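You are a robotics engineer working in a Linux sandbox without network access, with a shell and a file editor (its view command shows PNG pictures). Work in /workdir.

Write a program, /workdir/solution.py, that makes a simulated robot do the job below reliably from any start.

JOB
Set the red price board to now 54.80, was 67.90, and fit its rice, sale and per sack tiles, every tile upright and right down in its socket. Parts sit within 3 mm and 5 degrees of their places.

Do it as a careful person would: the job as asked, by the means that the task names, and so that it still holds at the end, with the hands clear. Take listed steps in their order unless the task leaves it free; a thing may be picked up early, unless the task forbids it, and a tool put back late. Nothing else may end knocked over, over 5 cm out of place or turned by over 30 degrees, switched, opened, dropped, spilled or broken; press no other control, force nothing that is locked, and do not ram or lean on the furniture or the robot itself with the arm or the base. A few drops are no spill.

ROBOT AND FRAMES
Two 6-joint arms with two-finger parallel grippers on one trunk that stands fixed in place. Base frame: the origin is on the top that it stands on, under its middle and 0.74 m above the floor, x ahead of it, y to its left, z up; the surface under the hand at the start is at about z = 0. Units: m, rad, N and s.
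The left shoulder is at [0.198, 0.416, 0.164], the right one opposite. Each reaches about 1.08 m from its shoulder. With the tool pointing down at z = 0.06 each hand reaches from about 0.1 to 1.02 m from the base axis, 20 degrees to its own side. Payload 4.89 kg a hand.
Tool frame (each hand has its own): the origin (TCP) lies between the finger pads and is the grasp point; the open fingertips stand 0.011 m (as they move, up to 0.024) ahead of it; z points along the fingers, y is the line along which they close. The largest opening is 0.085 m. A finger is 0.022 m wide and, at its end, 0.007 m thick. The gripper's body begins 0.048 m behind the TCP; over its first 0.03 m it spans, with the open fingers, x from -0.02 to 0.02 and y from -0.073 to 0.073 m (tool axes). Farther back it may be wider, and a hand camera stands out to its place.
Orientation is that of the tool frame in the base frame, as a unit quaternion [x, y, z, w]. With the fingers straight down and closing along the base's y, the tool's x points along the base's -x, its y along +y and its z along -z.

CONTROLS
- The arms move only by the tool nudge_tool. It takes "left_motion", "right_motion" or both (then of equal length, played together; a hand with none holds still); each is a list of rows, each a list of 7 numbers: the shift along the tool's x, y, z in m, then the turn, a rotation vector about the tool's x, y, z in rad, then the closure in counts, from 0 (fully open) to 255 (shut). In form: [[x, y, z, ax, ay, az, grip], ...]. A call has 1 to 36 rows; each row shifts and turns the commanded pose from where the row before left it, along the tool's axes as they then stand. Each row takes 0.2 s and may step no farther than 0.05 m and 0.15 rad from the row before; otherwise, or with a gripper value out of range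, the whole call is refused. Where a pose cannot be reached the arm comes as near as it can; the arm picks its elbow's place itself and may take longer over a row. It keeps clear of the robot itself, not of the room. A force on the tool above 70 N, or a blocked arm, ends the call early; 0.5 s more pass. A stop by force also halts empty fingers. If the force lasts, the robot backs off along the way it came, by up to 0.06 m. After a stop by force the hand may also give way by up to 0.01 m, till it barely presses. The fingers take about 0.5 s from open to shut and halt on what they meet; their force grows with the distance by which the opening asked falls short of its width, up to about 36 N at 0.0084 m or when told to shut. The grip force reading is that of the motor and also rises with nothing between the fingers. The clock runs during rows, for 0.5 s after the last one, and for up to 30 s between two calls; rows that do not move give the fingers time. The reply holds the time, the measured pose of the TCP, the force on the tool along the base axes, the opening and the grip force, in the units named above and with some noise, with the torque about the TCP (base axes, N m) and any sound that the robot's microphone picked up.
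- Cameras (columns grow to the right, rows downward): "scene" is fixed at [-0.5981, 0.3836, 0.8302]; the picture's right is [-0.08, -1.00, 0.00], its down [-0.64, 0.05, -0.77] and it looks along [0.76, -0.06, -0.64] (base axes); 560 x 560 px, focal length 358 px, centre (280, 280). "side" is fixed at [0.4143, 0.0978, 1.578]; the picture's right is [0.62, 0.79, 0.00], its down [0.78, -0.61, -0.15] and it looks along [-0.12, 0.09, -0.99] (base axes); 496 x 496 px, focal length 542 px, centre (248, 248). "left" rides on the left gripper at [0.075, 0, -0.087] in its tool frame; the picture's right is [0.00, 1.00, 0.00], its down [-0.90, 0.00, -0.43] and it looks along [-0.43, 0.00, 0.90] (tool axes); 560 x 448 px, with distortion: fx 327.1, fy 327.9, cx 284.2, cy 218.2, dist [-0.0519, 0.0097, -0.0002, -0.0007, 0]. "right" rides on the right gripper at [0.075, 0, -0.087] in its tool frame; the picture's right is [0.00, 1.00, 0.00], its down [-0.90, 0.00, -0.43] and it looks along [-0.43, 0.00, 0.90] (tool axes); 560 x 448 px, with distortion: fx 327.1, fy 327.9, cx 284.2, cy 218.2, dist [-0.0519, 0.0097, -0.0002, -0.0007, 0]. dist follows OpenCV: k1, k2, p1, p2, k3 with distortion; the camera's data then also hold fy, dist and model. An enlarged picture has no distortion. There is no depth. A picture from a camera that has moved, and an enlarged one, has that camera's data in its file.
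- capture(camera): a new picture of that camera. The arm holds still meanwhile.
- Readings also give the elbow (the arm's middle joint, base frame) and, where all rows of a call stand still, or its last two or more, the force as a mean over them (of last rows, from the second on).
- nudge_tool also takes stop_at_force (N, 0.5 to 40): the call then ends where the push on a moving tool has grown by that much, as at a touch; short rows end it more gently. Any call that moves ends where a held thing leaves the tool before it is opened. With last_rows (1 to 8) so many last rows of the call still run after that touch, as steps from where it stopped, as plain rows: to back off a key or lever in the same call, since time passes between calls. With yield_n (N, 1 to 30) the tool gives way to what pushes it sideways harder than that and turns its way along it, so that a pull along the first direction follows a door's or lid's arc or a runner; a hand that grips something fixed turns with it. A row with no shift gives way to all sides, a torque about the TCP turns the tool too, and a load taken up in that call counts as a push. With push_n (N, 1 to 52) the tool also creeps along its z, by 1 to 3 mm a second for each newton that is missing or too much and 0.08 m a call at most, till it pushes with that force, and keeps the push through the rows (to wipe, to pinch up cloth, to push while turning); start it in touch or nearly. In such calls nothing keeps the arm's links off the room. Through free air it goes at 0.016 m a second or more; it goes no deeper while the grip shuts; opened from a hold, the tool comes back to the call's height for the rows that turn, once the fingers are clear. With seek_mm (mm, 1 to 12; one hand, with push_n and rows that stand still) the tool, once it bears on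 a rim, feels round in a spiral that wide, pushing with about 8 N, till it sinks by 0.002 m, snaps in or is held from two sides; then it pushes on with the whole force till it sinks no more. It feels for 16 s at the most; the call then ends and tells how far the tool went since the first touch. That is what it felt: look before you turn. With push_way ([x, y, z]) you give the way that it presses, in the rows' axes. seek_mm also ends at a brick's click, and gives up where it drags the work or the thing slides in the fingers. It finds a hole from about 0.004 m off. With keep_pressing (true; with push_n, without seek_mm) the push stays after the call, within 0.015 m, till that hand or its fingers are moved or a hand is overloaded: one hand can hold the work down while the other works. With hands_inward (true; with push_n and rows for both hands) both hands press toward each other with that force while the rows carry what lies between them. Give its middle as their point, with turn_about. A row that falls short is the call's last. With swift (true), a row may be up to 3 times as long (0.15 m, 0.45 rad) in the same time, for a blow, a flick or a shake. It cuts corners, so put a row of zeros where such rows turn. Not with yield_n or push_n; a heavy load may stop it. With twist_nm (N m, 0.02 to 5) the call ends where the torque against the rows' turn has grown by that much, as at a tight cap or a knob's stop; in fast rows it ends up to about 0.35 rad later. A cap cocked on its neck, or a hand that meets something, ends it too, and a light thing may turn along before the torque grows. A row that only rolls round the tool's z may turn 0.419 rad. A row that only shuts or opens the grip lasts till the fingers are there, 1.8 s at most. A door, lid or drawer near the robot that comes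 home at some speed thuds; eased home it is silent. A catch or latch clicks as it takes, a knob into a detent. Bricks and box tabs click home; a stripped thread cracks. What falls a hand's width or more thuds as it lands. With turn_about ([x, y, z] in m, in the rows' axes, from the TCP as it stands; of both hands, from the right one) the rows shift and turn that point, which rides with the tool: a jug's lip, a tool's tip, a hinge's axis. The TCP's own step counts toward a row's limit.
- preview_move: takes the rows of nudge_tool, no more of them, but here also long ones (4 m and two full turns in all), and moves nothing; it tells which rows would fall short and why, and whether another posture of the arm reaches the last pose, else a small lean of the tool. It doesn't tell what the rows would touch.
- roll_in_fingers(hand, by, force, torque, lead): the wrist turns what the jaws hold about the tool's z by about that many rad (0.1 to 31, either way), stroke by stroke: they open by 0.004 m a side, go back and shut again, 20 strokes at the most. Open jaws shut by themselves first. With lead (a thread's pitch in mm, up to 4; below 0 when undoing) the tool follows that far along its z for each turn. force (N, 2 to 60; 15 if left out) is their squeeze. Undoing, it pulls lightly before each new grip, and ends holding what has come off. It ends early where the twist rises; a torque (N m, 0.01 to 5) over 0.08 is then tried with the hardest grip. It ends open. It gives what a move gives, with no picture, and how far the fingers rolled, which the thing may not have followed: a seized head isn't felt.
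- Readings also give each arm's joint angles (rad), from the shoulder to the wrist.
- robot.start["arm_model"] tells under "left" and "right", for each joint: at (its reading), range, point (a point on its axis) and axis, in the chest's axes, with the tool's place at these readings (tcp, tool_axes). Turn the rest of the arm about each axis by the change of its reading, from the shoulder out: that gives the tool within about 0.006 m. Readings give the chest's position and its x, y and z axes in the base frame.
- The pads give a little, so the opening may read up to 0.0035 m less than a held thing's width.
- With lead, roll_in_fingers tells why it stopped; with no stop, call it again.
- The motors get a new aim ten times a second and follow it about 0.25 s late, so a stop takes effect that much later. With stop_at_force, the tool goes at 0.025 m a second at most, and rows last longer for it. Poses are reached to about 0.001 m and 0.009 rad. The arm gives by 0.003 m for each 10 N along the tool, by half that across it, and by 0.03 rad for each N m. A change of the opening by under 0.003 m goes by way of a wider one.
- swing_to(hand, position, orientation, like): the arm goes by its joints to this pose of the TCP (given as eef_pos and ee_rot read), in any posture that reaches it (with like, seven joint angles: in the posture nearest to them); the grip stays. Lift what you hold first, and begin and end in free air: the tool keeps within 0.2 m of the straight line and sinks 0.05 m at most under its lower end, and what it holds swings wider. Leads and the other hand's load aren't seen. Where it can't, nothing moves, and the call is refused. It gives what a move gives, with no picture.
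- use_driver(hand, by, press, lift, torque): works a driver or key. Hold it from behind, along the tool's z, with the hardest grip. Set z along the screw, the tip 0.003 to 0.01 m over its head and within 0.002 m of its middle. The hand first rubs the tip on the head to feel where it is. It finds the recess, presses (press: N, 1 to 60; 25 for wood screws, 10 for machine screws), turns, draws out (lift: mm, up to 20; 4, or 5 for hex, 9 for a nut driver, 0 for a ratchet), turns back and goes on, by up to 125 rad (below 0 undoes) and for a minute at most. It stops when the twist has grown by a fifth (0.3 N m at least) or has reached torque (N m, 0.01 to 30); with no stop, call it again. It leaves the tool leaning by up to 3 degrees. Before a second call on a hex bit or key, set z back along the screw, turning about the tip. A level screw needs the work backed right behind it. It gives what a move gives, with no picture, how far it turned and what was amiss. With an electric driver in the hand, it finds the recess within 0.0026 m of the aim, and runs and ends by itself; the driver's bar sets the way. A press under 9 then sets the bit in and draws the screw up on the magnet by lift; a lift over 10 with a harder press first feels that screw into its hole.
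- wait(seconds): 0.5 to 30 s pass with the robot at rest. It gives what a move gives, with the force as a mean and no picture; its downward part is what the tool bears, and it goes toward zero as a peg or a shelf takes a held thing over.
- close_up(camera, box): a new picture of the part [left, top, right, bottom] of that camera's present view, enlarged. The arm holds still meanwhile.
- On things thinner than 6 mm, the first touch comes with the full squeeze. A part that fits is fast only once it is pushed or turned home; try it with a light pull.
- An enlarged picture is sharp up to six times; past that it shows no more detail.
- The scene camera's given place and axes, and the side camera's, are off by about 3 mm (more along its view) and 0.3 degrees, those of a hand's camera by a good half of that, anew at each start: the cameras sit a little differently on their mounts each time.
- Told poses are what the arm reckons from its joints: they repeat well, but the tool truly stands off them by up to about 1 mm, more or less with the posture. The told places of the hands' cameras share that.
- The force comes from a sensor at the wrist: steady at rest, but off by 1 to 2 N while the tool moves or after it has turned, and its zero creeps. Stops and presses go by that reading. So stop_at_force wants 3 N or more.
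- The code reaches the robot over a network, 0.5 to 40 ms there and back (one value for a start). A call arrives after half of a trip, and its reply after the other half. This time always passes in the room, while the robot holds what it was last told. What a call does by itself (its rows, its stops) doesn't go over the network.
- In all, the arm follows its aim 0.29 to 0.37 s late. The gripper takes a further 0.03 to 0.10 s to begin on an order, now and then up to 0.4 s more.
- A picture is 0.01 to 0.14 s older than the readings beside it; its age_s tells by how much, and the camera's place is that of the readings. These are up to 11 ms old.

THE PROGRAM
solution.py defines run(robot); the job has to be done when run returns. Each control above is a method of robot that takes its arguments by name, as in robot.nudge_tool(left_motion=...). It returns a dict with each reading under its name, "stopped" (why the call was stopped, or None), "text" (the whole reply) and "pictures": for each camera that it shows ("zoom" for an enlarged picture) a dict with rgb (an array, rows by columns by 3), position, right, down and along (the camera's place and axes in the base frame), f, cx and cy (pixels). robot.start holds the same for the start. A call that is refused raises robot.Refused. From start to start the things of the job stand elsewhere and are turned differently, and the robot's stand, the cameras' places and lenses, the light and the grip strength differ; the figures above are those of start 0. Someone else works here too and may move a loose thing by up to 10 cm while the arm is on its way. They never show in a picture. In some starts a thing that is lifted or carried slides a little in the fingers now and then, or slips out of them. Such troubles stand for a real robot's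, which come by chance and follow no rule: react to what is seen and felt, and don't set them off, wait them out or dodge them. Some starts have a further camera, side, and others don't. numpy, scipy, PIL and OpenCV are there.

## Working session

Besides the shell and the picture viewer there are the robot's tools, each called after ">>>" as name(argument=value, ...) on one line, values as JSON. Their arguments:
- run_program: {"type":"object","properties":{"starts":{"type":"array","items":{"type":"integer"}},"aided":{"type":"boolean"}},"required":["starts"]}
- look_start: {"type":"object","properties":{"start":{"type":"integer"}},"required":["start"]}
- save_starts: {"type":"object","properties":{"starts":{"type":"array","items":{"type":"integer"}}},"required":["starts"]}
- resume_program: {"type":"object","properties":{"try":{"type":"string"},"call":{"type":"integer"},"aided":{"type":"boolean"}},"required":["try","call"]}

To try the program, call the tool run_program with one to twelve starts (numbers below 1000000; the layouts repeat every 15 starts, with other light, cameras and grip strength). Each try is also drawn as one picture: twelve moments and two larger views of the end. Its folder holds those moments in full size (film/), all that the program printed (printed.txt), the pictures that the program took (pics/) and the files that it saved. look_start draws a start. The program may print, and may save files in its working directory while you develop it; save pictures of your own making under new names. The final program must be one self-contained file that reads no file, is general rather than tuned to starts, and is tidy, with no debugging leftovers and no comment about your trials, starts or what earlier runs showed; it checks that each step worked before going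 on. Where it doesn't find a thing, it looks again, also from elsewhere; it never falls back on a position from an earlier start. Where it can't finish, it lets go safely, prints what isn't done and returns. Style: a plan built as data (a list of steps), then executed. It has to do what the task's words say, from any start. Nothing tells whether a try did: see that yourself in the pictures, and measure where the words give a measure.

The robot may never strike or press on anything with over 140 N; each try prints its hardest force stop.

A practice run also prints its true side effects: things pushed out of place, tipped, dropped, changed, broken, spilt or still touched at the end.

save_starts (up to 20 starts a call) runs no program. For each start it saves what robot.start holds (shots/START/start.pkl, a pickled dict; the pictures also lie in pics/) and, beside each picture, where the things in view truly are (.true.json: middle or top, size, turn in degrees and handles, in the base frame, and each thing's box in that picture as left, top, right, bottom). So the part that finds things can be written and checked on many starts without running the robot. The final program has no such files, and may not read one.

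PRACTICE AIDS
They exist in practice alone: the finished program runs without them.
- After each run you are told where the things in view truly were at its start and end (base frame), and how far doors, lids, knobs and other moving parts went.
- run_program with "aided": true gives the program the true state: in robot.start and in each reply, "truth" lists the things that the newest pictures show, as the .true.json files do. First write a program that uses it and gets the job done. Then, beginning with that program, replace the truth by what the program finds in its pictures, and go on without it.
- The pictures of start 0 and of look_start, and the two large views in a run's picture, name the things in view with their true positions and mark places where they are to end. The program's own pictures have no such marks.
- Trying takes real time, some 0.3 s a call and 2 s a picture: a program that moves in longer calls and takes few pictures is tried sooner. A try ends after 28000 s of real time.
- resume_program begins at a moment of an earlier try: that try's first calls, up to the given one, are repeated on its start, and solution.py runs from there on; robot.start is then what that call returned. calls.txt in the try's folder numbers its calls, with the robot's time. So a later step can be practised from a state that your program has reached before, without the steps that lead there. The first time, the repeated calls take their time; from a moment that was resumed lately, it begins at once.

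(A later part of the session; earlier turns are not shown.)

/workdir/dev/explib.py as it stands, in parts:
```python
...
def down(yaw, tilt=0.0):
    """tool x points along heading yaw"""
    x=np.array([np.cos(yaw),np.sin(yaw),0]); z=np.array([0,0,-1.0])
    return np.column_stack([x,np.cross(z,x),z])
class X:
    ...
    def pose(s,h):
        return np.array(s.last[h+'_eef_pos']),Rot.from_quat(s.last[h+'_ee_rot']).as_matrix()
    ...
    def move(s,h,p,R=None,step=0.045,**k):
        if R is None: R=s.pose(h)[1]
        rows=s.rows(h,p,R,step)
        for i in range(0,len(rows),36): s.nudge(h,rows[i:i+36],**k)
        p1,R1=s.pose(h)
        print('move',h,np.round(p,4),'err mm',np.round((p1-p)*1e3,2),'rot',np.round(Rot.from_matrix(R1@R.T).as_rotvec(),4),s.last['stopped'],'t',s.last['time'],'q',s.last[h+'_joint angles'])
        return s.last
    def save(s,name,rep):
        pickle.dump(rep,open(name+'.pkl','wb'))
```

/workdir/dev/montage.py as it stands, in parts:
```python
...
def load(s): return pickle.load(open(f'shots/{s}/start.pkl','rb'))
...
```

```bash
cd /workdir; ls -R runs/003_start10 | head -60; cut -c1-900 runs/003_start10/printed.txt | grep -v "^\[{'name" ; cat runs/003_start10/calls.txt | cut -c1-200
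```

```text
runs/003_start10:
c0.pkl
c1.pkl
c2.pkl
c3.pkl
calls.txt
film
film.png
pics
printed.txt
solution.py
z0.pkl
z1.pkl
z2.pkl
z3.pkl

runs/003_start10/film:
00_0s.png
01_0s.png
02_0s.png
03_7s.png
04_7s.png
05_7s.png
06_7s.png
07_7s.png
08_7s.png
09_9s.png
10_9s.png
11_9s.png

runs/003_start10/pics:
000_left.json
000_left.png
000_right.json
000_right.png
000_scene.json
000_scene.png
000_side.json
000_side.png
003_left.json
003_left.png
004_zoom.json
004_zoom.png
006_left.json
006_left.png
007_zoom.json
007_zoom.png
010_left.json
010_left.png
011_zoom.json
011_zoom.png
013_left.json
013_left.png
014_zoom.json
014_zoom.png
/workdir/runs/003_start10 True
['Refused', 'start']
move left [0.33 0.42 0.3 ] err mm [-0.2  0.3  0. ] rot [ 0.004 -0.002  0.   ] None t 1.1 q [-0.518, -0.649, 0.0, 2.121, 1.475, 1.574, -0.518]
time: 1.1
left_eef_pos: [0.3298, 0.4203, 0.3]
left_ee_rot: [0.0, 1.0, 0.002, 0.001]
left_contact_force: [0.0, -0.5, 0.1]
left_torque: [0.07, -0.01, -0.01]
left_finger_gap: 0.0853
left_gripper_force: 0.1
left_joint angles: [-0.518, -0.649, 0.0, 2.121, 1.475, 1.574, -0.518]
left_elbow: [-0.1599, 0.2871, 0.5031]
right_eef_pos: [0.3847, 0.0536, 0.3495]
right_ee_rot: [0.0, 1.0, 0.001, 0.0]
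right_contact_force: [-0.6, -0.1, 0.3]
right_torque: [0.0, -0.07, 0.01]
right_finger_gap: 0.0853
right_gripper_force: 0.1
right_joint angles: [0.735, 0.155, 0.0, 1.395, 1.552, 1.571, 0.733]
right_elbow: [0.104, -0.371, 0.584]
left joints allow a turn about the tool's z of: [2.443, -3.491]
chest position: [-0.0, -0.0001, 0.1641]
chest axes: [[1.0, 0.0, 0.0], [0.0, 1.0, 0.0], [0.0, 0.0, 1.0]]
['stopped', 'text', 'time', 'left_eef_pos', 'left_ee_rot', 'left_contact_force', 'left_torque', 'left_finger_gap', 'left_gripper_force', 'left_joint angles', 'left_elbow', 'right_eef_pos', 'right_ee_rot', 'right_contact_force', 'right_torque', 'right_finger_gap', 'right_gripper_force', 'right_joint angles', 'right_elbow', "left joints allow a turn about the tool's z of", 'chest position', 'chest axes', 'truth', 'pictures'] []
move left [0.27 0.42 0.3 ] err mm [ 0.2 -0.6 -0.1] rot [-0.008 -0.002 -0.002] None t 2.2 q [-0.696, -0.846, 0.0, 2.168, 1.319, 1.566, -0.698]
time: 2.2
left_eef_pos: [0.2702, 0.4194, 0.2999]
left_ee_rot: [0.001, 1.0, -0.004, 0.001]
left_contact_force: [-0.1, -0.7, -0.4]
left_torque: [0.1, -0.02, 0.01]
left_finger_gap: 0.0853
left_gripper_force: 0.0
left_joint angles: [-0.696, -0.846, 0.0, 2.168, 1.319, 1.566, -0.698]
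left_elbow: [-0.1801,
taken
1.50 times; it has an f, cx and cy of its own {'position': array([0.1942, 0.4196, 0.3872]), 'right': array([-3.0e-04,  1.0e+00, -5.3e-03]), 'down': array([0.9024, 0.0025, 0.4309]), 'along': array([ 0.4309, -0.0047, -0.9024]), 'f': 491.0, 'cx': 286.0, 'cy': 338.7, 'age_s': 0.04, 'rgb': (445, 560, 3)}
move left [0.33 0.4  0.22] err mm [-1.1  0.8  0.4] rot [0.004 0.006 0.   ] None t 3.6 q [-0.442, -0.641, 0.0, 2.318, 1.674, 1.578, -0.442]
time: 3.6
left_eef_pos: [0.3289, 0.4008, 0.2204]
left_ee_rot: [0.0, 1.0, 0.002, -0.003]
left_contact_force: [-0.3, 0.1, 0.9]
left_torque: [-0.03, -0.05, 0.01]
left_finger_gap: 0.0853
left_gripper_force: 0.1
left_joint angles: [-0.442, -0.641, 0.0, 2.318, 1.674, 1.578, -0.442]
left_elbow: [-0.166, 0.
 {'position': array([0.2537, 0.4001, 0.3077]), 'right': array([-4.0e-04,  1.0e+00,  4.6e-03]), 'down': array([ 0.9053, -0.0016,  0.4247]), 'along': array([ 0.4247,  0.0043, -0.9053]), 'f': 491.0, 'cx': 286.0, 'cy': 338.7, 'age_s': 0.047, 'rgb': (445, 560, 3)}
move left [0.33 0.4  0.22] err mm [0.1 0.3 0. ] rot [-0.     -0.0028  0.0014] None t 6.7 q [-0.445, -0.642, 0.0, 2.321, 1.681, 1.571, -2.014]
time: 6.7
left_eef_pos: [0.3301, 0.4003, 0.22]
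left_ee_rot: [0.707, 0.708, 0.001, 0.001]
left_contact_force: [-1.4, 0.7, -1.7]
left_torque: [-0.23, -0.18, 0.02]
left_finger_gap: 0.0853
left_gripper_force: 0.1
left_joint angles: [-0.445, -0.642, 0.0, 2.321, 1.681, 1.571, -2.014]
left_elbow: [-0.167, 
 {'position': array([0.3293, 0.4748, 0.3071]), 'right': array([1.    , 0.0028, 0.002 ]), 'down': array([ 0.0016, -0.9031,  0.4295]), 'along': array([ 0.003 , -0.4295, -0.9031]), 'f': 491.0, 'cx': 286.0, 'cy': 338.7, 'age_s': 0.052, 'rgb': (445, 560, 3)}
move left [0.33 0.4  0.22] err mm [ 1.6 -0.9 -0.2] rot [ 2.000e-04 -2.000e-03  3.137e-01] None t 9.2 q [-0.436, -0.637, 0.0, 2.32, 1.684, 1.571, -3.065]
time: 9.2
left_eef_pos: [0.3316, 0.3991, 0.2198]
left_ee_rot: [0.967, 0.254, 0.001, 0.0]
left_contact_force: [-1.6, 1.8, -1.7]
left_torque: [-0.43, -0.19, 0.02]
left_finger_gap: 0.0853
left_gripper_force: 0.1
left_joint angles: [-0.436, -0.637, 0.0, 2.32, 1.684, 1.571, -3.065]
left_elbow: [-0.1659, 
 {'position': array([0.3962, 0.4353, 0.3067]), 'right': array([ 0.4922, -0.8705, -0.0009]), 'down': array([-0.7862, -0.4449,  0.4289]), 'along': array([-0.3738, -0.2104, -0.9033]), 'f': 491.0, 'cx': 286.0, 'cy': 338.7, 'age_s': 0.025, 'rgb': (445, 560, 3)}
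{'stopped': None, 'text': 'left hand would fall short: row 1, 2, 3, 4, 5 (row 1: joint 6 at its end (1 is at the shoulder); short by 0.04 m and 0.052 rad; no clear posture reaches the last pose from here; it does with the tool turned by [0.506, 0.105, 0.0] rad about the base axes)', 'left hand would fall short': 'row 1, 2, 3, 4, 5 (row 1: joint 6 at its end (1 is at the shoulder); short by 0.04 m and 0.052 rad; no clear posture reaches the last pose from here; it does with the tool turned by [0.506, 0.105, 0.0] rad about the base axes)', 'truth': [{'name': 'large five tile', 'centre': [0.326, 0.7, 0.009], 'size': [0.04, 0.056, 0.019], 'yaw': 106.0, 'tilt': 0, 'foot_top_z': [0.0, 0.019]}, {'name': 'large four tile', 'centre': [0.334, 0.636, 0.009], 'size': [0.04, 0.056, 0.019], 'yaw': -90.0, 'tilt': 0, 'foot_top_z': [0.0, 0.019]}, {'name': 'large eight tile', 'centre': [0.253, 0.595, 0.00
{'stopped': None, 'text': 'right hand would fall short: row 7, 8, 9, 10, 11, 12, 13, 14 (row 7: the arm would meet the other arm; short by 0.028 m and 0.0 rad; no clear posture reaches the last pose from here)', 'right hand would fall short': 'row 7, 8, 9, 10, 11, 12, 13, 14 (row 7: the arm would meet the other arm; short by 0.028 m and 0.0 rad; no clear posture reaches the last pose from here)', 'truth': [{'name': 'large five tile', 'centre': [0.326, 0.7, 0.009], 'size': [0.04, 0.056, 0.019], 'yaw': 106.0, 'tilt': 0, 'foot_top_z': [0.0, 0.019]}, {'name': 'large four tile', 'centre': [0.334, 0.636, 0.009], 'size': [0.04, 0.056, 0.019], 'yaw': -90.0, 'tilt': 0, 'foot_top_z': [0.0, 0.019]}, {'name': 'large eight tile', 'centre': [0.253, 0.595, 0.009], 'size': [0.04, 0.056, 0.019], 'yaw': -124.0, 'tilt': 0, 'foot_top_z': [0.0, 0.019]}, {'name': 'large zero tile', 'centre': [0.33, 0.78, 0.00
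1 1.1 s nudge_tool
2 2.2 s nudge_tool
3 2.2 s capture
4 2.3 s close_up
5 3.6 s nudge_tool
6 3.6 s capture
7 3.6 s close_up
8 6.7 s nudge_tool
9 6.7 s capture
10 6.7 s close_up
11 9.2 s nudge_tool
12 9.2 s capture
13 9.3 s close_up
14 9.3 s preview_move
15 9.3 s preview_move
```

```bash
cd /workdir; cat > dev/mont.py <<'E'
import sys,cv2,numpy as np
# usage: mont.py out cols width files...
out,cols,w=sys.argv[1],int(sys.argv[2]),int(sys.argv[3])
ims=[cv2.imread(f) for f in sys.argv[4:]]
ims=[cv2.resize(x,(w,int(w*x.shape[0]/x.shape[1])),interpolation=cv2.INTER_CUBIC if w>x.shape[1] else cv2.INTER_AREA) for x in ims]
h=max(x.shape[0] for x in ims)
ims=[cv2.copyMakeBorder(x,0,h-x.shape[0],0,0,0) for x in ims]
while len(ims)%cols: ims.append(ims[0]*0)
cv2.imwrite(out,np.vstack([np.hstack(ims[i:i+cols]) for i in range(0,len(ims),cols)]))
E
python3 dev/mont.py view/a.png 2 700 runs/003_start10/pics/0{04,07,11,14}_zoom.png
```

```text
(no output)
```

View /workdir/view/a.png

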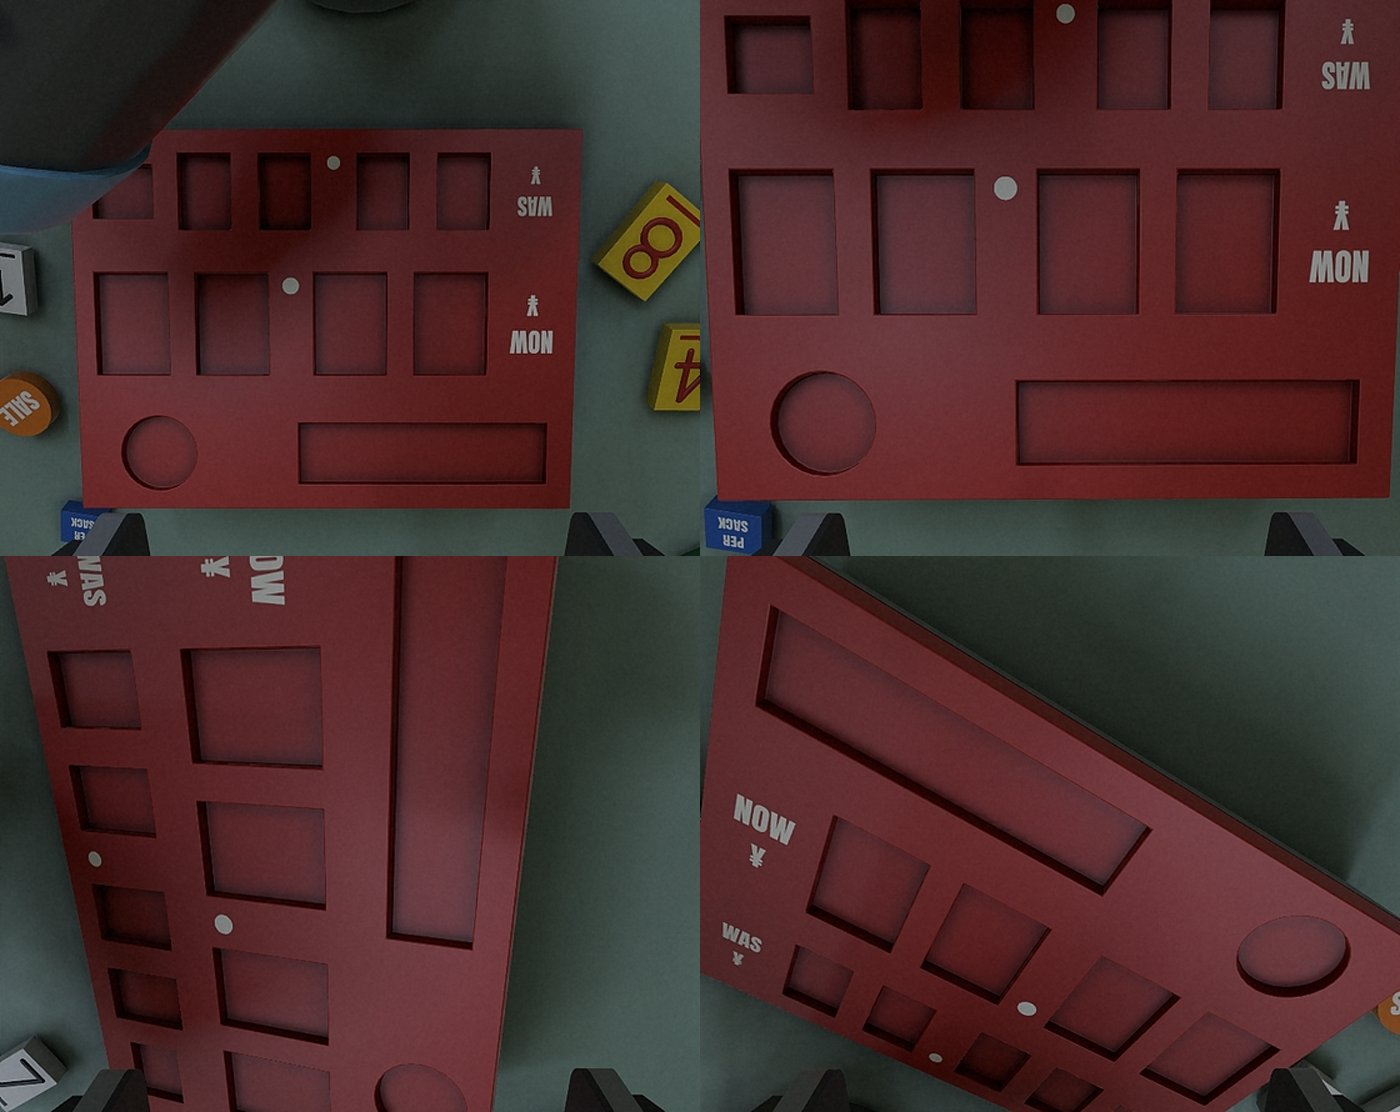

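```bash
cd /workdir; cat > dev/tri.py <<'E'
import pickle,numpy as np,cv2
Z=[pickle.load(open(f'runs/003_start10/z{k}.pkl','rb'))['pictures']['zoom'] for k in range(4)]
def ray(c,u,v):
    u=(u+.5)/1.25-.5;v=(v+.5)/1.25-.5
    d=c['along']+c['right']*(u-c['cx'])/c['f']+c['down']*(v-c['cy'])/c['f']; return c['position'],d/np.linalg.norm(d)
pts={'big':{0:(290.5,285.5),1:(305,188),2:(223.5,368.5),3:(326.5,453)},
'small':{0:(333.5,162.5),1:(365,13.5),2:(95,302.5),3:(235.5,501.5)},
'r_lr':{0:(299,423),1:(316,380),2:(386,382),3:(404,338)},
'r_ur':{0:(300,482),1:(318,464),2:(473,393),3:(452,272)},
'r_ll':{0:(546,423),1:(659,380),3:(56,148)},
'r_ul':{0:(545,483),1:(656,464),3:(72,49)},
's0_ll':{0:(491,152),2:(47,95),3:(83,426)}}
P={}
for n,o in pts.items():
    A=np.zeros((3,3));b=np.zeros(3)
    for k,(u,v) in o.items():
        p,d=ray(Z[k],u,v);M=np.eye(3)-np.outer(d,d);A+=M;b+=M@p
    X=np.linalg.solve(A,b);P[n]=X
    print(n,X.round(4),[round(1e3*np.linalg.norm(np.cross(X-ray(Z[k],*o[k])[0],ray(Z[k],*o[k])[1])),2) for k in o])
Q=np.array(list(P.values()));c=Q.mean(0);n=np.linalg.svd(Q-c)[2][2];n*=np.sign(n[2]);print(n,np.degrees(np.arccos(n[2])),c)
# rectify
ex=np.array([0,-1.,0]);ex-=n*(n@ex);ey=np.cross(n,ex)
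o=np.array([0.29,0.4,0]);o[2]=c[2]-(n[:2]@(o-c)[:2])/n[2];print(o)
U,V=np.meshgrid(np.arange(-150,150,.25)/1e3,np.arange(110,-110,-.25)/1e3)
W=o+U[...,None]*ex+V[...,None]*ey
cam=Z[0];D=W-cam['position'];z=D@cam['along']
im=cv2.remap(cam['rgb'],np.float32(D@cam['right']/z*cam['f']+cam['cx']),np.float32(D@cam['down']/z*cam['f']+cam['cy']),cv2.INTER_CUBIC)
cv2.imwrite('view/a.png',np.clip(im[:,:,::-1]*1.6,0,255))
E
python3 dev/tri.py
```

```text
big [0.2712 0.3811 0.0535] [np.float64(0.81), np.float64(0.93), np.float64(0.3), np.float64(0.41)]
small [0.2105 0.4045 0.0307] [np.float64(0.91), np.float64(1.23), np.float64(0.34), np.float64(0.42)]
r_lr [0.3419 0.3846 0.0781] [np.float64(0.65), np.float64(0.32), np.float64(0.6), np.float64(0.46)]
r_ur [0.3738 0.385  0.0896] [np.float64(0.93), np.float64(0.28), np.float64(0.69), np.float64(0.14)]
r_ll [0.3416 0.5224 0.0783] [np.float64(0.69), np.float64(0.81), np.float64(0.22)]
r_ul [0.3735 0.5225 0.0898] [np.float64(0.96), np.float64(0.85), np.float64(0.45)]
s0_ll [0.2046 0.49   0.0212] [np.float64(0.41), np.float64(2.94), np.float64(2.6)]
[-0.35953817  0.01527025  0.93300543] 21.091739528833585 [0.30243943 0.44144878 0.06301468]
[0.29       0.4        0.05889946][ WARN:0@0.150] global loadsave.cpp:1063 imwrite_ Unsupported depth image for selected encoder is fallbacked to CV_8U.
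```

View /workdir/view/a.png

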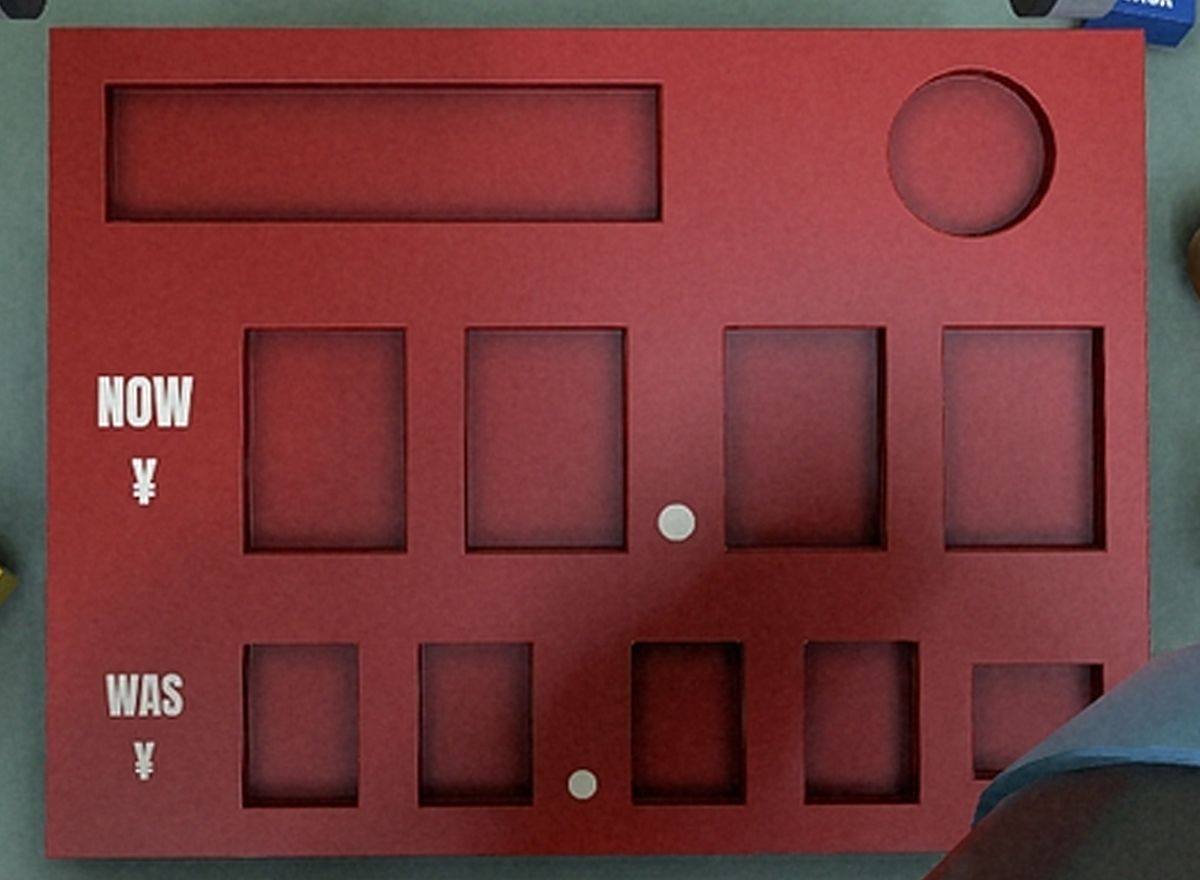

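```bash
cd /workdir; cat > dev/kin.py <<'E'
import numpy as np
from scipy.spatial.transform import Rotation as Rot
LO=np.array([-2.96706,-1.65806,0.03491,-1.15192,-2.96706,-3.05433]);HI=np.array([2.96706,1.95477,2.86234,4.76475,2.96706,3.05433])
A2,A3,D4,D5,D6=0.425,0.392,0.134,0.1,0.242
BASE=np.array([0.06,-0.42,0.164]); MIR=np.diag([1,-1,1.])
def fk(hand,q,links=False):
    q1,q2,q3,q4,q5,q6=q
    h=np.array([np.cos(q1),np.sin(q1),0]);l=np.array([-np.sin(q1),np.cos(q1),0]);z=np.array([0,0,1.])
    e=BASE+A2*(np.sin(q2)*h+np.cos(q2)*z); w1=e+A3*(np.sin(q2+q3)*h+np.cos(q2+q3)*z)
    ph=q2+q3-q4; d=np.cos(ph)*h-np.sin(ph)*z; u=np.cross(d,l)
    w2=w1+D4*l; w3=w2+D5*d
    tz=np.cos(q5)*l-np.sin(q5)*u
    x0=-d; y0=np.cross(tz,x0)
    tx=np.cos(q6)*x0+np.sin(q6)*y0
    R=np.column_stack([tx,np.cross(tz,tx),tz]);p=w3+D6*tz
    P=np.array([BASE,BASE+0.138*l,e+0.138*l,e+0.007*l,w1+0.007*l,w2,w3,p])
    if hand=='left': R=MIR@R@MIR;p=MIR@p;P=P@MIR
    return (p,R,P) if links else (p,R)
def wrap(a): return (a+np.pi)%(2*np.pi)-np.pi
def ik(hand,p,R):
    if hand=='left': R=MIR@R@MIR;p=MIR@p
    tz=R[:,2];w3=p-D6*tz-BASE;r=np.hypot(*w3[:2]);out=[];z=np.array([0,0,1.])
    if r<D4: return out
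    for q1 in (np.arctan2(w3[1],w3[0])-np.arcsin(D4/r),np.arctan2(w3[1],w3[0])-np.pi+np.arcsin(D4/r)):
        q1=wrap(q1);h=np.array([np.cos(q1),np.sin(q1),0]);l=np.array([-np.sin(q1),np.cos(q1),0])
        for s in (1,-1):
            q5=s*np.arccos(np.clip(tz@l,-1,1))
            if abs(np.sin(q5))<1e-6: continue
            u=(np.cos(q5)*l-tz)/np.sin(q5);d=np.cross(l,u);ph=np.arctan2(-d[2],d@h)
            q6=np.arctan2(R[:,0]@np.cross(tz,-d),-R[:,0]@d)
            w=w3-D5*d;a,b=w@h,w[2];c=(a*a+b*b-A2*A2-A3*A3)/(2*A2*A3)
            if abs(c)>1: continue
            q3=np.arccos(c);q2=wrap(np.arctan2(a,b)-np.arctan2(A3*np.sin(q3),A2+A3*c))
            q4=(q2+q3-ph-LO[3])%(2*np.pi)+LO[3]
            q=np.array([q1,q2,q3,q4,q5,q6])
            if np.all(q>=LO)&np.all(q<=HI): out.append(q)
    return out
def seven(q): return [float(v) for v in (q[0],q[1],0,*q[2:])]
def six(q): return np.array([q[0],q[1],*q[3:]])
E
cat > /tmp/t.py <<'E'
import sys;sys.path.insert(0,'dev')
from kin import *
import pickle
for f in ['shots/0/start.pkl','shots/10/start.pkl','shots/7/start.pkl']:
    d=pickle.load(open(f,'rb'))
    for h in ('left','right'):
        q=six(d[h+'_joint angles']);p,R=fk(h,q);print(h,(p-d[h+'_eef_pos']).round(4),Rot.from_matrix(R).as_quat().round(3),[s.round(3) for s in ik(h,p,R)])
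        m=d['arm_model'][h]
        qq=np.random.uniform(LO,HI);pp=np.array(m['tcp']);RR=np.array(m['tool_axes']).T
        for j in range(6,-1,-1):
            r=Rot.from_rotvec(np.array(m['axis'][j])*(seven(qq)[j]-m['at'][j])).as_matrix();pp=m['point'][j]+r@(pp-m['point'][j]);RR=r@RR
        p,R=fk(h,qq);print('  poe',(pp+d['chest position']-p).round(4),Rot.from_matrix(RR@R.T).magnitude().round(4))
E
python3 /tmp/t.py
cat > dev/e2.py <<'E'
import sys;sys.path.insert(0,'/workdir/dev')
from kin import *
SOCK={'rice':(-54.6,74),'sale':(95,74),'L0':(-69,1),'L1':(-13,1),'L2':(53,1),'L3':(109,1),'s0':(-75.5,-71),'s1':(-31,-71),'s2':(23,-71),'s3':(67.5,-71),'sack':(112,-71)}
def swing(x,h,q):
    p,R=fk(h,q)
    try:
        x.last=x.r.swing_to(hand=h,position=p.tolist(),orientation=Rot.from_matrix(R).as_quat().tolist(),like=seven(q)); print('swing',h,np.round(q,2),x.last[h+'_joint angles'],x.last['time'],x.last['stopped'])
    except x.r.Refused as e: print('refused',h,np.round(q,2),e)
def run(robot):
    x=X(robot)
    yb=0.4 if any(t['name']=='long tongue' and t['centre'][1]<0 for t in robot.start['truth']) else 0.5
    t=np.radians(20);ex=np.array([0,-1.,0]);ey=np.array([np.cos(t),0,np.sin(t)]);n=np.cross(ex,ey);B=np.column_stack([ex,ey,n]);O=np.array([0.29,yb,0.058])
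    res=[]
    def probe(h):
        p0,R0=x.pose(h)
        for name,(a,b) in SOCK.items():
            for yaw in (0,90,180,270):
                for pitch in (-40,-30,-20,-10,0,10,20,30,40):
                    R=B@down(np.radians(yaw))@Rot.from_rotvec([0,np.radians(pitch),0]).as_matrix()
                    p=O+B@[a/1e3,b/1e3,0.002+0.011*abs(np.sin(np.radians(pitch)))]-0.022*R[:,2]
                    sol=ik(h,p,R)
                    if not sol: res.append((h,name,yaw,pitch,p,R,sol,'noik'));continue
                    row=[*map(float,R0.T@(p-p0)),*map(float,Rot.from_matrix(R0.T@R).as_rotvec()),150]
                    r=robot.preview_move(**{h+'_motion':[row]});res.append((h,name,yaw,pitch,p,R,sol,r['text']))
    x.grip={'left':150,'right':150}
    x.move('right',[0.4,-0.3,0.3],down(np.pi))
    x.move('left',[0.4,0.5,0.25],down(np.pi))
    t0=time.time();probe('left');print(time.time()-t0)
    for q1 in (-1,-1.6,-2.2,-2.9): swing(x,'left',[q1,-0.2,1.8,1.6,1.571,-1])
    x.move('right',[0.4,0.2,0.25],down(np.pi))
    robot.capture(camera='scene')
    probe('right');x.save('res',res)
E
cat dev/explib.py dev/e2.py > solution.py
```

```text
left [-0.0002  0.0002 -0.0003] [-0.  1.  0. -0.] [array([-1.543,  0.033,  1.737,  1.77 ,  1.571, -1.543]), array([ 2.124, -1.581,  1.123, -0.458,  1.571,  2.124])]Traceback (most recent call last):
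  File "/tmp/t.py", line 12, in <module>
    p,R=fk(h,qq);print('  poe',(pp+d['chest position']-p).round(4),Rot.from_matrix(RR@R.T).magnitude().round(4))
                                                                   ^^^^^^^^^^^^^^^^^^^^^^^^^^^^^^^^^^^^^^^^^
AttributeError: 'float' object has no attribute 'round'
```

>>> run_program(starts=[10,3], aided=true)

```text
start 10: the program ran to its end; ended at 21 s after 597 calls; force stops 0; side effects: none; picture: runs/004_start10/film.png
truly, at the start (base frame, m): large five tile middle [0.326, 0.7, 0.009], turned 106.0 degrees; large four tile middle [0.334, 0.636, 0.009], turned -90.0 degrees; large eight tile middle [0.253, 0.595, 0.009], turned -124.0 degrees; large zero tile middle [0.33, 0.78, 0.009], turned -93.0 degrees; small six tile middle [0.29, 0.141, 0.009], turned -113.0 degrees; small seven tile middle [0.133, 0.272, 0.009], turned -59.0 degrees; small nine tile middle [0.139, 0.048, 0.009], turned -147.0 degrees; small zero tile middle [0.146, 0.131, 0.009], turned 47.0 degrees; rice name tile middle [0.476, 0.727, 0.008], turned 122.0 degrees; per sack tile middle [0.459, 0.214, 0.008], turned -101.0 degrees; round sale tile middle [0.36, 0.191, 0.008], turned -56.0 degrees; price board middle [0.292, 0.4, 0.047], turned -90.0 degrees; long tongue middle [0.37, -0.045, 0.006], turned -90.0 degrees; small two tile middle [0.275, 0.055, 0.009], turned -65.0 degrees; small one tile middle [0.275, 0.2, 0.009], turned -98.0 degrees; short tongue middle [0.365, -0.13, 0.006], turned -90.0 degrees
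truly, at the end (base frame, m): large five tile middle [0.326, 0.7, 0.009], turned 106.0 degrees; large four tile middle [0.334, 0.636, 0.009], turned -90.0 degrees; large eight tile middle [0.253, 0.595, 0.009], turned -124.0 degrees; large zero tile middle [0.33, 0.78, 0.009], turned -93.0 degrees; small six tile middle [0.29, 0.141, 0.009], turned -113.0 degrees; small seven tile middle [0.133, 0.272, 0.009], turned -59.0 degrees; small nine tile middle [0.139, 0.048, 0.009], turned -147.0 degrees; small zero tile middle [0.146, 0.131, 0.009], turned 47.0 degrees; rice name tile middle [0.476, 0.727, 0.008], turned 122.0 degrees; per sack tile middle [0.459, 0.214, 0.008], turned -101.0 degrees; round sale tile middle [0.36, 0.191, 0.008], turned -56.0 degrees; small one tile middle [0.275, 0.2, 0.009], turned -98.0 degrees; small two tile middle [0.275, 0.055, 0.009], turned -65.0 degrees; price board middle [0.292, 0.4, 0.047], turned -90.0 degrees; long tongue middle [0.37, -0.045, 0.006], turned -90.0 degrees; short tongue middle [0.365, -0.13, 0.006], turned -90.0 degrees
move right [ 0.4 -0.3  0.3] err mm [-0.1  0.   0.2] rot [ 0.002 -0.002  0.   ] None t 2.5 q [-0.044, -0.379, 0.0, 1.993, 1.614, 1.569, -0.044]
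move left [0.4  0.5  0.25] err mm [-0.3 -0.7  0. ] rot [0.    0.004 0.   ] None t 3.8 q [-0.621, -0.394, 0.0, 2.129, 1.731, 1.573, -0.623]
57.389299631118774
swing left [-1.   -0.2   1.8   1.6   1.57 -1.  ] [-1.0, -0.199, 0.0, 1.799, 1.599, 1.569, -1.0] 8.5 None
swing left [-1.6  -0.2   1.8   1.6   1.57 -1.  ] [-1.604, -0.201, 0.0, 1.799, 1.599, 1.566, -1.0] 10.1 None
swing left [-2.2  -0.2   1.8   1.6   1.57 -1.  ] [-2.204, -0.201, 0.0, 1.801, 1.599, 1.564, -1.009] 11.6 None
swing left [-2.9  -0.2   1.8   1.6   1.57 -1.  ] [-2.902, -0.199, 0.0, 1.798, 1.597, 1.567, -1.004] 13.3 None
move right [0.4  0.2  0.25] err mm [ 0.2 -0.6 -0.5] rot [0. 0. 0.] None t 16.6 q [0.878, 0.501, 0.0, 1.185, 1.686, 1.571, 0.878]

start 3: the program ran to its end; ended at 16 s after 485 calls; force stops 0; side effects: none; picture: runs/004_start3/film.png
truly, at the start (base frame, m): large five tile middle [0.343, 0.825, 0.009], turned -66.0 degrees; large four tile middle [0.347, 0.73, 0.009], turned -109.0 degrees; large eight tile middle [0.178, 0.726, 0.009], turned -1.0 degrees; large zero tile middle [0.355, 0.911, 0.009], turned 28.0 degrees; small six tile middle [0.37, 0.3, 0.009], turned -165.0 degrees; small seven tile middle [0.111, 0.294, 0.009], turned 144.0 degrees; small nine tile middle [0.183, 0.125, 0.009], turned -178.0 degrees; small zero tile middle [0.258, 0.219, 0.009], turned -137.0 degrees; rice name tile middle [0.508, 0.827, 0.008], turned -175.0 degrees; per sack tile middle [0.458, 0.266, 0.008], turned -6.0 degrees; round sale tile middle [0.452, 0.376, 0.008], turned 116.0 degrees; long tongue middle [0.37, 0.055, 0.006], turned -90.0 degrees; short tongue middle [0.365, -0.03, 0.006], turned -90.0 degrees; large three tile middle [0.21, 0.88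, 0.009], turned -100.0 degrees; large six tile middle [0.21, 0.795, 0.009], turned -102.0 degrees; small two tile middle [0.275, 0.155, 0.009], turned -65.0 degrees
truly, at the end (base frame, m): large five tile middle [0.343, 0.825, 0.009], turned -66.0 degrees; large four tile middle [0.347, 0.73, 0.009], turned -109.0 degrees; large eight tile middle [0.178, 0.726, 0.009], turned -1.0 degrees; large zero tile middle [0.355, 0.911, 0.009], turned 28.0 degrees; small six tile middle [0.37, 0.3, 0.009], turned -165.0 degrees; small seven tile middle [0.111, 0.294, 0.009], turned 144.0 degrees; small nine tile middle [0.183, 0.125, 0.009], turned -178.0 degrees; small zero tile middle [0.258, 0.219, 0.009], turned -137.0 degrees; rice name tile middle [0.508, 0.827, 0.008], turned -175.0 degrees; per sack tile middle [0.458, 0.266, 0.008], turned -6.0 degrees; round sale tile middle [0.452, 0.376, 0.008], turned 116.0 degrees; small two tile middle [0.275, 0.155, 0.009], turned -65.0 degrees; long tongue middle [0.37, 0.055, 0.006], turned -90.0 degrees; small one tile middle [0.275, 0.3, 0.009], turned -98.0 degrees; short tongue middle [0.365, -0.03, 0.006], turned -90.0 degrees; clamp knob middle [0.22, 0.01, 0.014], turned -90.0 degrees
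move right [ 0.4 -0.3  0.3] err mm [-0.1  0.1 -0.6] rot [ 0.002 -0.     0.   ] None t 2.5 q [-0.042, -0.379, 0.0, 1.995, 1.616, 1.569, -0.042]
move left [0.4  0.5  0.25] err mm [-0.3 -0.6 -0.3] rot [0.002 0.002 0.   ] None t 5.0 q [-0.621, -0.396, 0.0, 2.131, 1.735, 1.573, -0.623]
53.61694121360779
swing left [-1.   -0.2   1.8   1.6   1.57 -1.  ] [-1.002, -0.199, 0.0, 1.798, 1.597, 1.567, -1.004] 7.1 None
swing left [-1.6  -0.2   1.8   1.6   1.57 -1.  ] [-1.604, -0.201, 0.0, 1.799, 1.599, 1.566, -1.004] 8.6 None
swing left [-2.2  -0.2   1.8   1.6   1.57 -1.  ] [-2.201, -0.202, 0.0, 1.803, 1.602, 1.569, -1.004] 10.2 None
swing left [-2.9  -0.2   1.8   1.6   1.57 -1.  ] [-2.902, -0.201, 0.0, 1.801, 1.6, 1.567, -1.0] 12.0 None
move right [0.4  0.2  0.25] err mm [-0.1  0.7  0.9] rot [-0.004 -0.002  0.   ] None t 15.2 q [0.88, 0.504, 0.0, 1.175, 1.677, 1.574, 0.881]
```

```bash
cd /workdir; sed -i 's/magnitude().round(4)/magnitude()/' /tmp/t.py; python3 /tmp/t.py | grep poe; cat > /tmp/r.py <<'E'
import pickle,re,collections,numpy as np
for s in (10,3):
    res=pickle.load(open(f'runs/004_start{s}/res.pkl','rb'))
    C=collections.Counter(re.sub(r'[-\d.]+','#',r[-1]) for r in res)
    if s==10:
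        for k,v in C.most_common(14): print(v,k)
    def code(t):
        if t=='noik': return '.'
        if 'no clear posture' in t: return 'x'
        if 'fall short' in t: return 'o'
        return 'O'
    for h in ('left','right'):
        print(s,h,'yaw 0/90/180/270; pitch -40..40')
        for n in dict.fromkeys(r[1] for r in res):
            print(f'{n:5}',' '.join(''.join(code(r[-1]) for r in res if r[:3]==(h,n,y)) for y in (0,90,180,270)))
E
python3 /tmp/r.py
```

```text
  poe [-0.     -0.0002  0.0002] 0.00015479103558106524
  poe [-0.     -0.0001  0.0002] 0.00020543241019376575
  poe [ 0.0001 -0.0001  0.0001] 7.644406009433233e-05
  poe [ 0.     -0.0001  0.0002] 0.00012667490439476764
  poe [ 0.      0.0001 -0.0001] 0.00018935868245574246
  poe [ 0.0002 -0.0001 -0.0002] 8.364588667258863e-05
322 every row is in reach
203 noik
125 left hand would fall short: row # (row #: the arm would meet the robot's body; short by # m and # rad; no clear posture reaches the last pose from here; it does with the tool turned by [#, #, #] rad about the base axes)
66 right hand would fall short: row # (row #: the arm would meet the other arm; short by # m and # rad; no clear posture reaches the last pose from here; it does with the tool turned by [#, #, #] rad about the base axes)
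27 left hand would fall short: row # (row #: the arm would meet the robot's body; short by # m and # rad; another posture of the arm reaches the last pose)
21 right hand would fall short: row # (row #: the arm would meet the other arm; short by # m and # rad; no clear posture reaches the last pose from here)
11 right hand would fall short: row # (row #: the arm would meet the robot's body; short by # m and # rad; no clear posture reaches the last pose from here; it does with the tool turned by [#, #, #] rad about the base axes)
7 left hand would fall short: row # (row #: joint # at its end (# is at the shoulder); short by # m and # rad; another posture of the arm reaches the last pose)
5 left hand would fall short: row # (row #: the arm would meet the robot's body; short by # m and # rad; no clear posture reaches the last pose from here)
2 right hand would fall short: row # (row #: the arm would meet the other arm; short by # m and # rad; another posture of the arm reaches the last pose)
1 left hand would fall short: row # (row #: joint # at its end (# is at the shoulder); short by # m and # rad; no clear posture reaches the last pose from here; it does with the tool turned by [#, #, #] rad about the base axes)
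1 right hand would fall short: row # (row #: joint # at its end (# is at the shoulder); short by # m and # rad; no clear posture reaches the last pose from here; it does with the tool turned by [#, #, #] rad about the base axes)
1 right hand would fall short: row # (row #: joint # at its end (# is at the shoulder); short by # m and # rad; no clear posture reaches the last pose from here)
10 left yaw 0/90/180/270; pitch -40..40
rice  OxxxOOOOO OOOOOx... OOOOOxxxO ...xOOOOO
sale  OOOOOOOOO .OOOOxox. OOOOOOOOO .xoxOOOOO
L0    ooxxxxxxx OOOxx.... oxxxxxxoo ....xxOOO
L1    xooxxxxxx OOOxx.... xxxxxxoox ....xxOOO
L2    Ooxoxxxxx OOOxx.... xxxxxoxOO ....xxOOO
L3    OOOxoxxxx oooooox.. xxxxoxOOO ..x.xOOOO
s0    x.....xxx OOx...... xxx.....x ......xOO
s1    xx.....xx Oxx...... xx.....xx ......xxO
s2    xox.....x OOx...... x.....xox ......xxO
s3    oxox..... OOxx..... .....xoxO .....xxxO
sack  ooxox.... oooxxx.xx ....xoxOO xx.xxxxOO
10 right yaw 0/90/180/270; pitch -40..40
rice  OOOOO.... ....OOOxx ....OOOOO xxOOO....
sale  OOOOOOOO. OOOOOOOOO .OOOOOOOO OOOOOOOOO
L0    OOOOO.... ...OOxxxx ....OOOOO xxxxOO...
L1    OOOOOO... OOOOOOxxx ...OOOOOO xxxOOOOOO
L2    OOOOOOO.. OOOOOOOxx ..OOOOOOO xxOOOOOOO
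L3    OOOOOOOO. OOOOOOOOo .OOOOOOOO OOOOOOOOO
s0    xxxxx.... ..Oxxxxxx ....xxxxx xxxxxxx..
s1    xxxxxx... OOOxxxxxx ...xxxxxO xxxxxxxOO
s2    OOOOxxx.. OOOOxxxxx ..xxxOOOO xxxxxxxOO
s3    OOOOOOxx. OOOOOOxxx .xxOOOOOO xxxOOOOOO
sack  OOOOOOOxx OOOOOOOOo x.OOOOOOO OOOOOOOOO
3 left yaw 0/90/180/270; pitch -40..40
rice  xxxOOOOOO OOOoooxxx .OOOOOxxx xxxOOOOOO
sale  OOOOOOOOO OOOooo... OOOOOOOOO ...xOOOOO
L0    xxxxxOOOO OOOoxxxxx oooooxxxx xxxxxOOOO
L1    ooxxxxxOO OOOoxx... oooxxxxoo ...xxOOOO
L2    oooxxxxxx OOOxx.... xxxxxxooo ....xxOOO
L3    xxooxxxxx OOOxx.... xxxxxooxx ....xxOOO
s0    ....xxxOO OOOxxxxxx oooxx.... xxxxxxOOO
s1    .....xxxO OOxx..... ooxx..... .....xxOO
s2    x.....xxx OOx...... xxx.....x ......xOO
s3    xx.....xx Oxx...... xx.....xx ......xxO
sack  oox.....x OOx...... x.....xoo ......xxO
3 right yaw 0/90/180/270; pitch -40..40
rice  OOO...... ......... ......OOO .........
sale  OOOOOO... .oOOOOOOx ...OOOOOO xOOOOOOO.
L0    OOO...... ......... ......OOO .........
L1    OOOO..... ......... .....OOOO .........
L2    OOOOO.... .oOOOOxxx ....OOOOO xxxOOOOO.
L3    OOOOOO... ooOOOOxxx ...OOOOOO xxxOOOOOO
s0    xxx...... ......... ......xxx .........
s1    xxxx..... ......... .....xxxx .........
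s2    xxxxx.... ..Oxxxxxx ....xxxxx xxxxxxx..
s3    xxxxxx... ooOxxxxxx ...xxxxxx xxxxxxxOO
sack  OOOOxxx.. ooOOxxxxx ..xxxOOOO xxxxxxxOO
```

```bash
cd /workdir; python3 dev/mont.py view/a.png 5 380 $(for s in $(seq 0 19); do echo shots/$s/pics/000_left.png; done)
```

```text
(no output)
```

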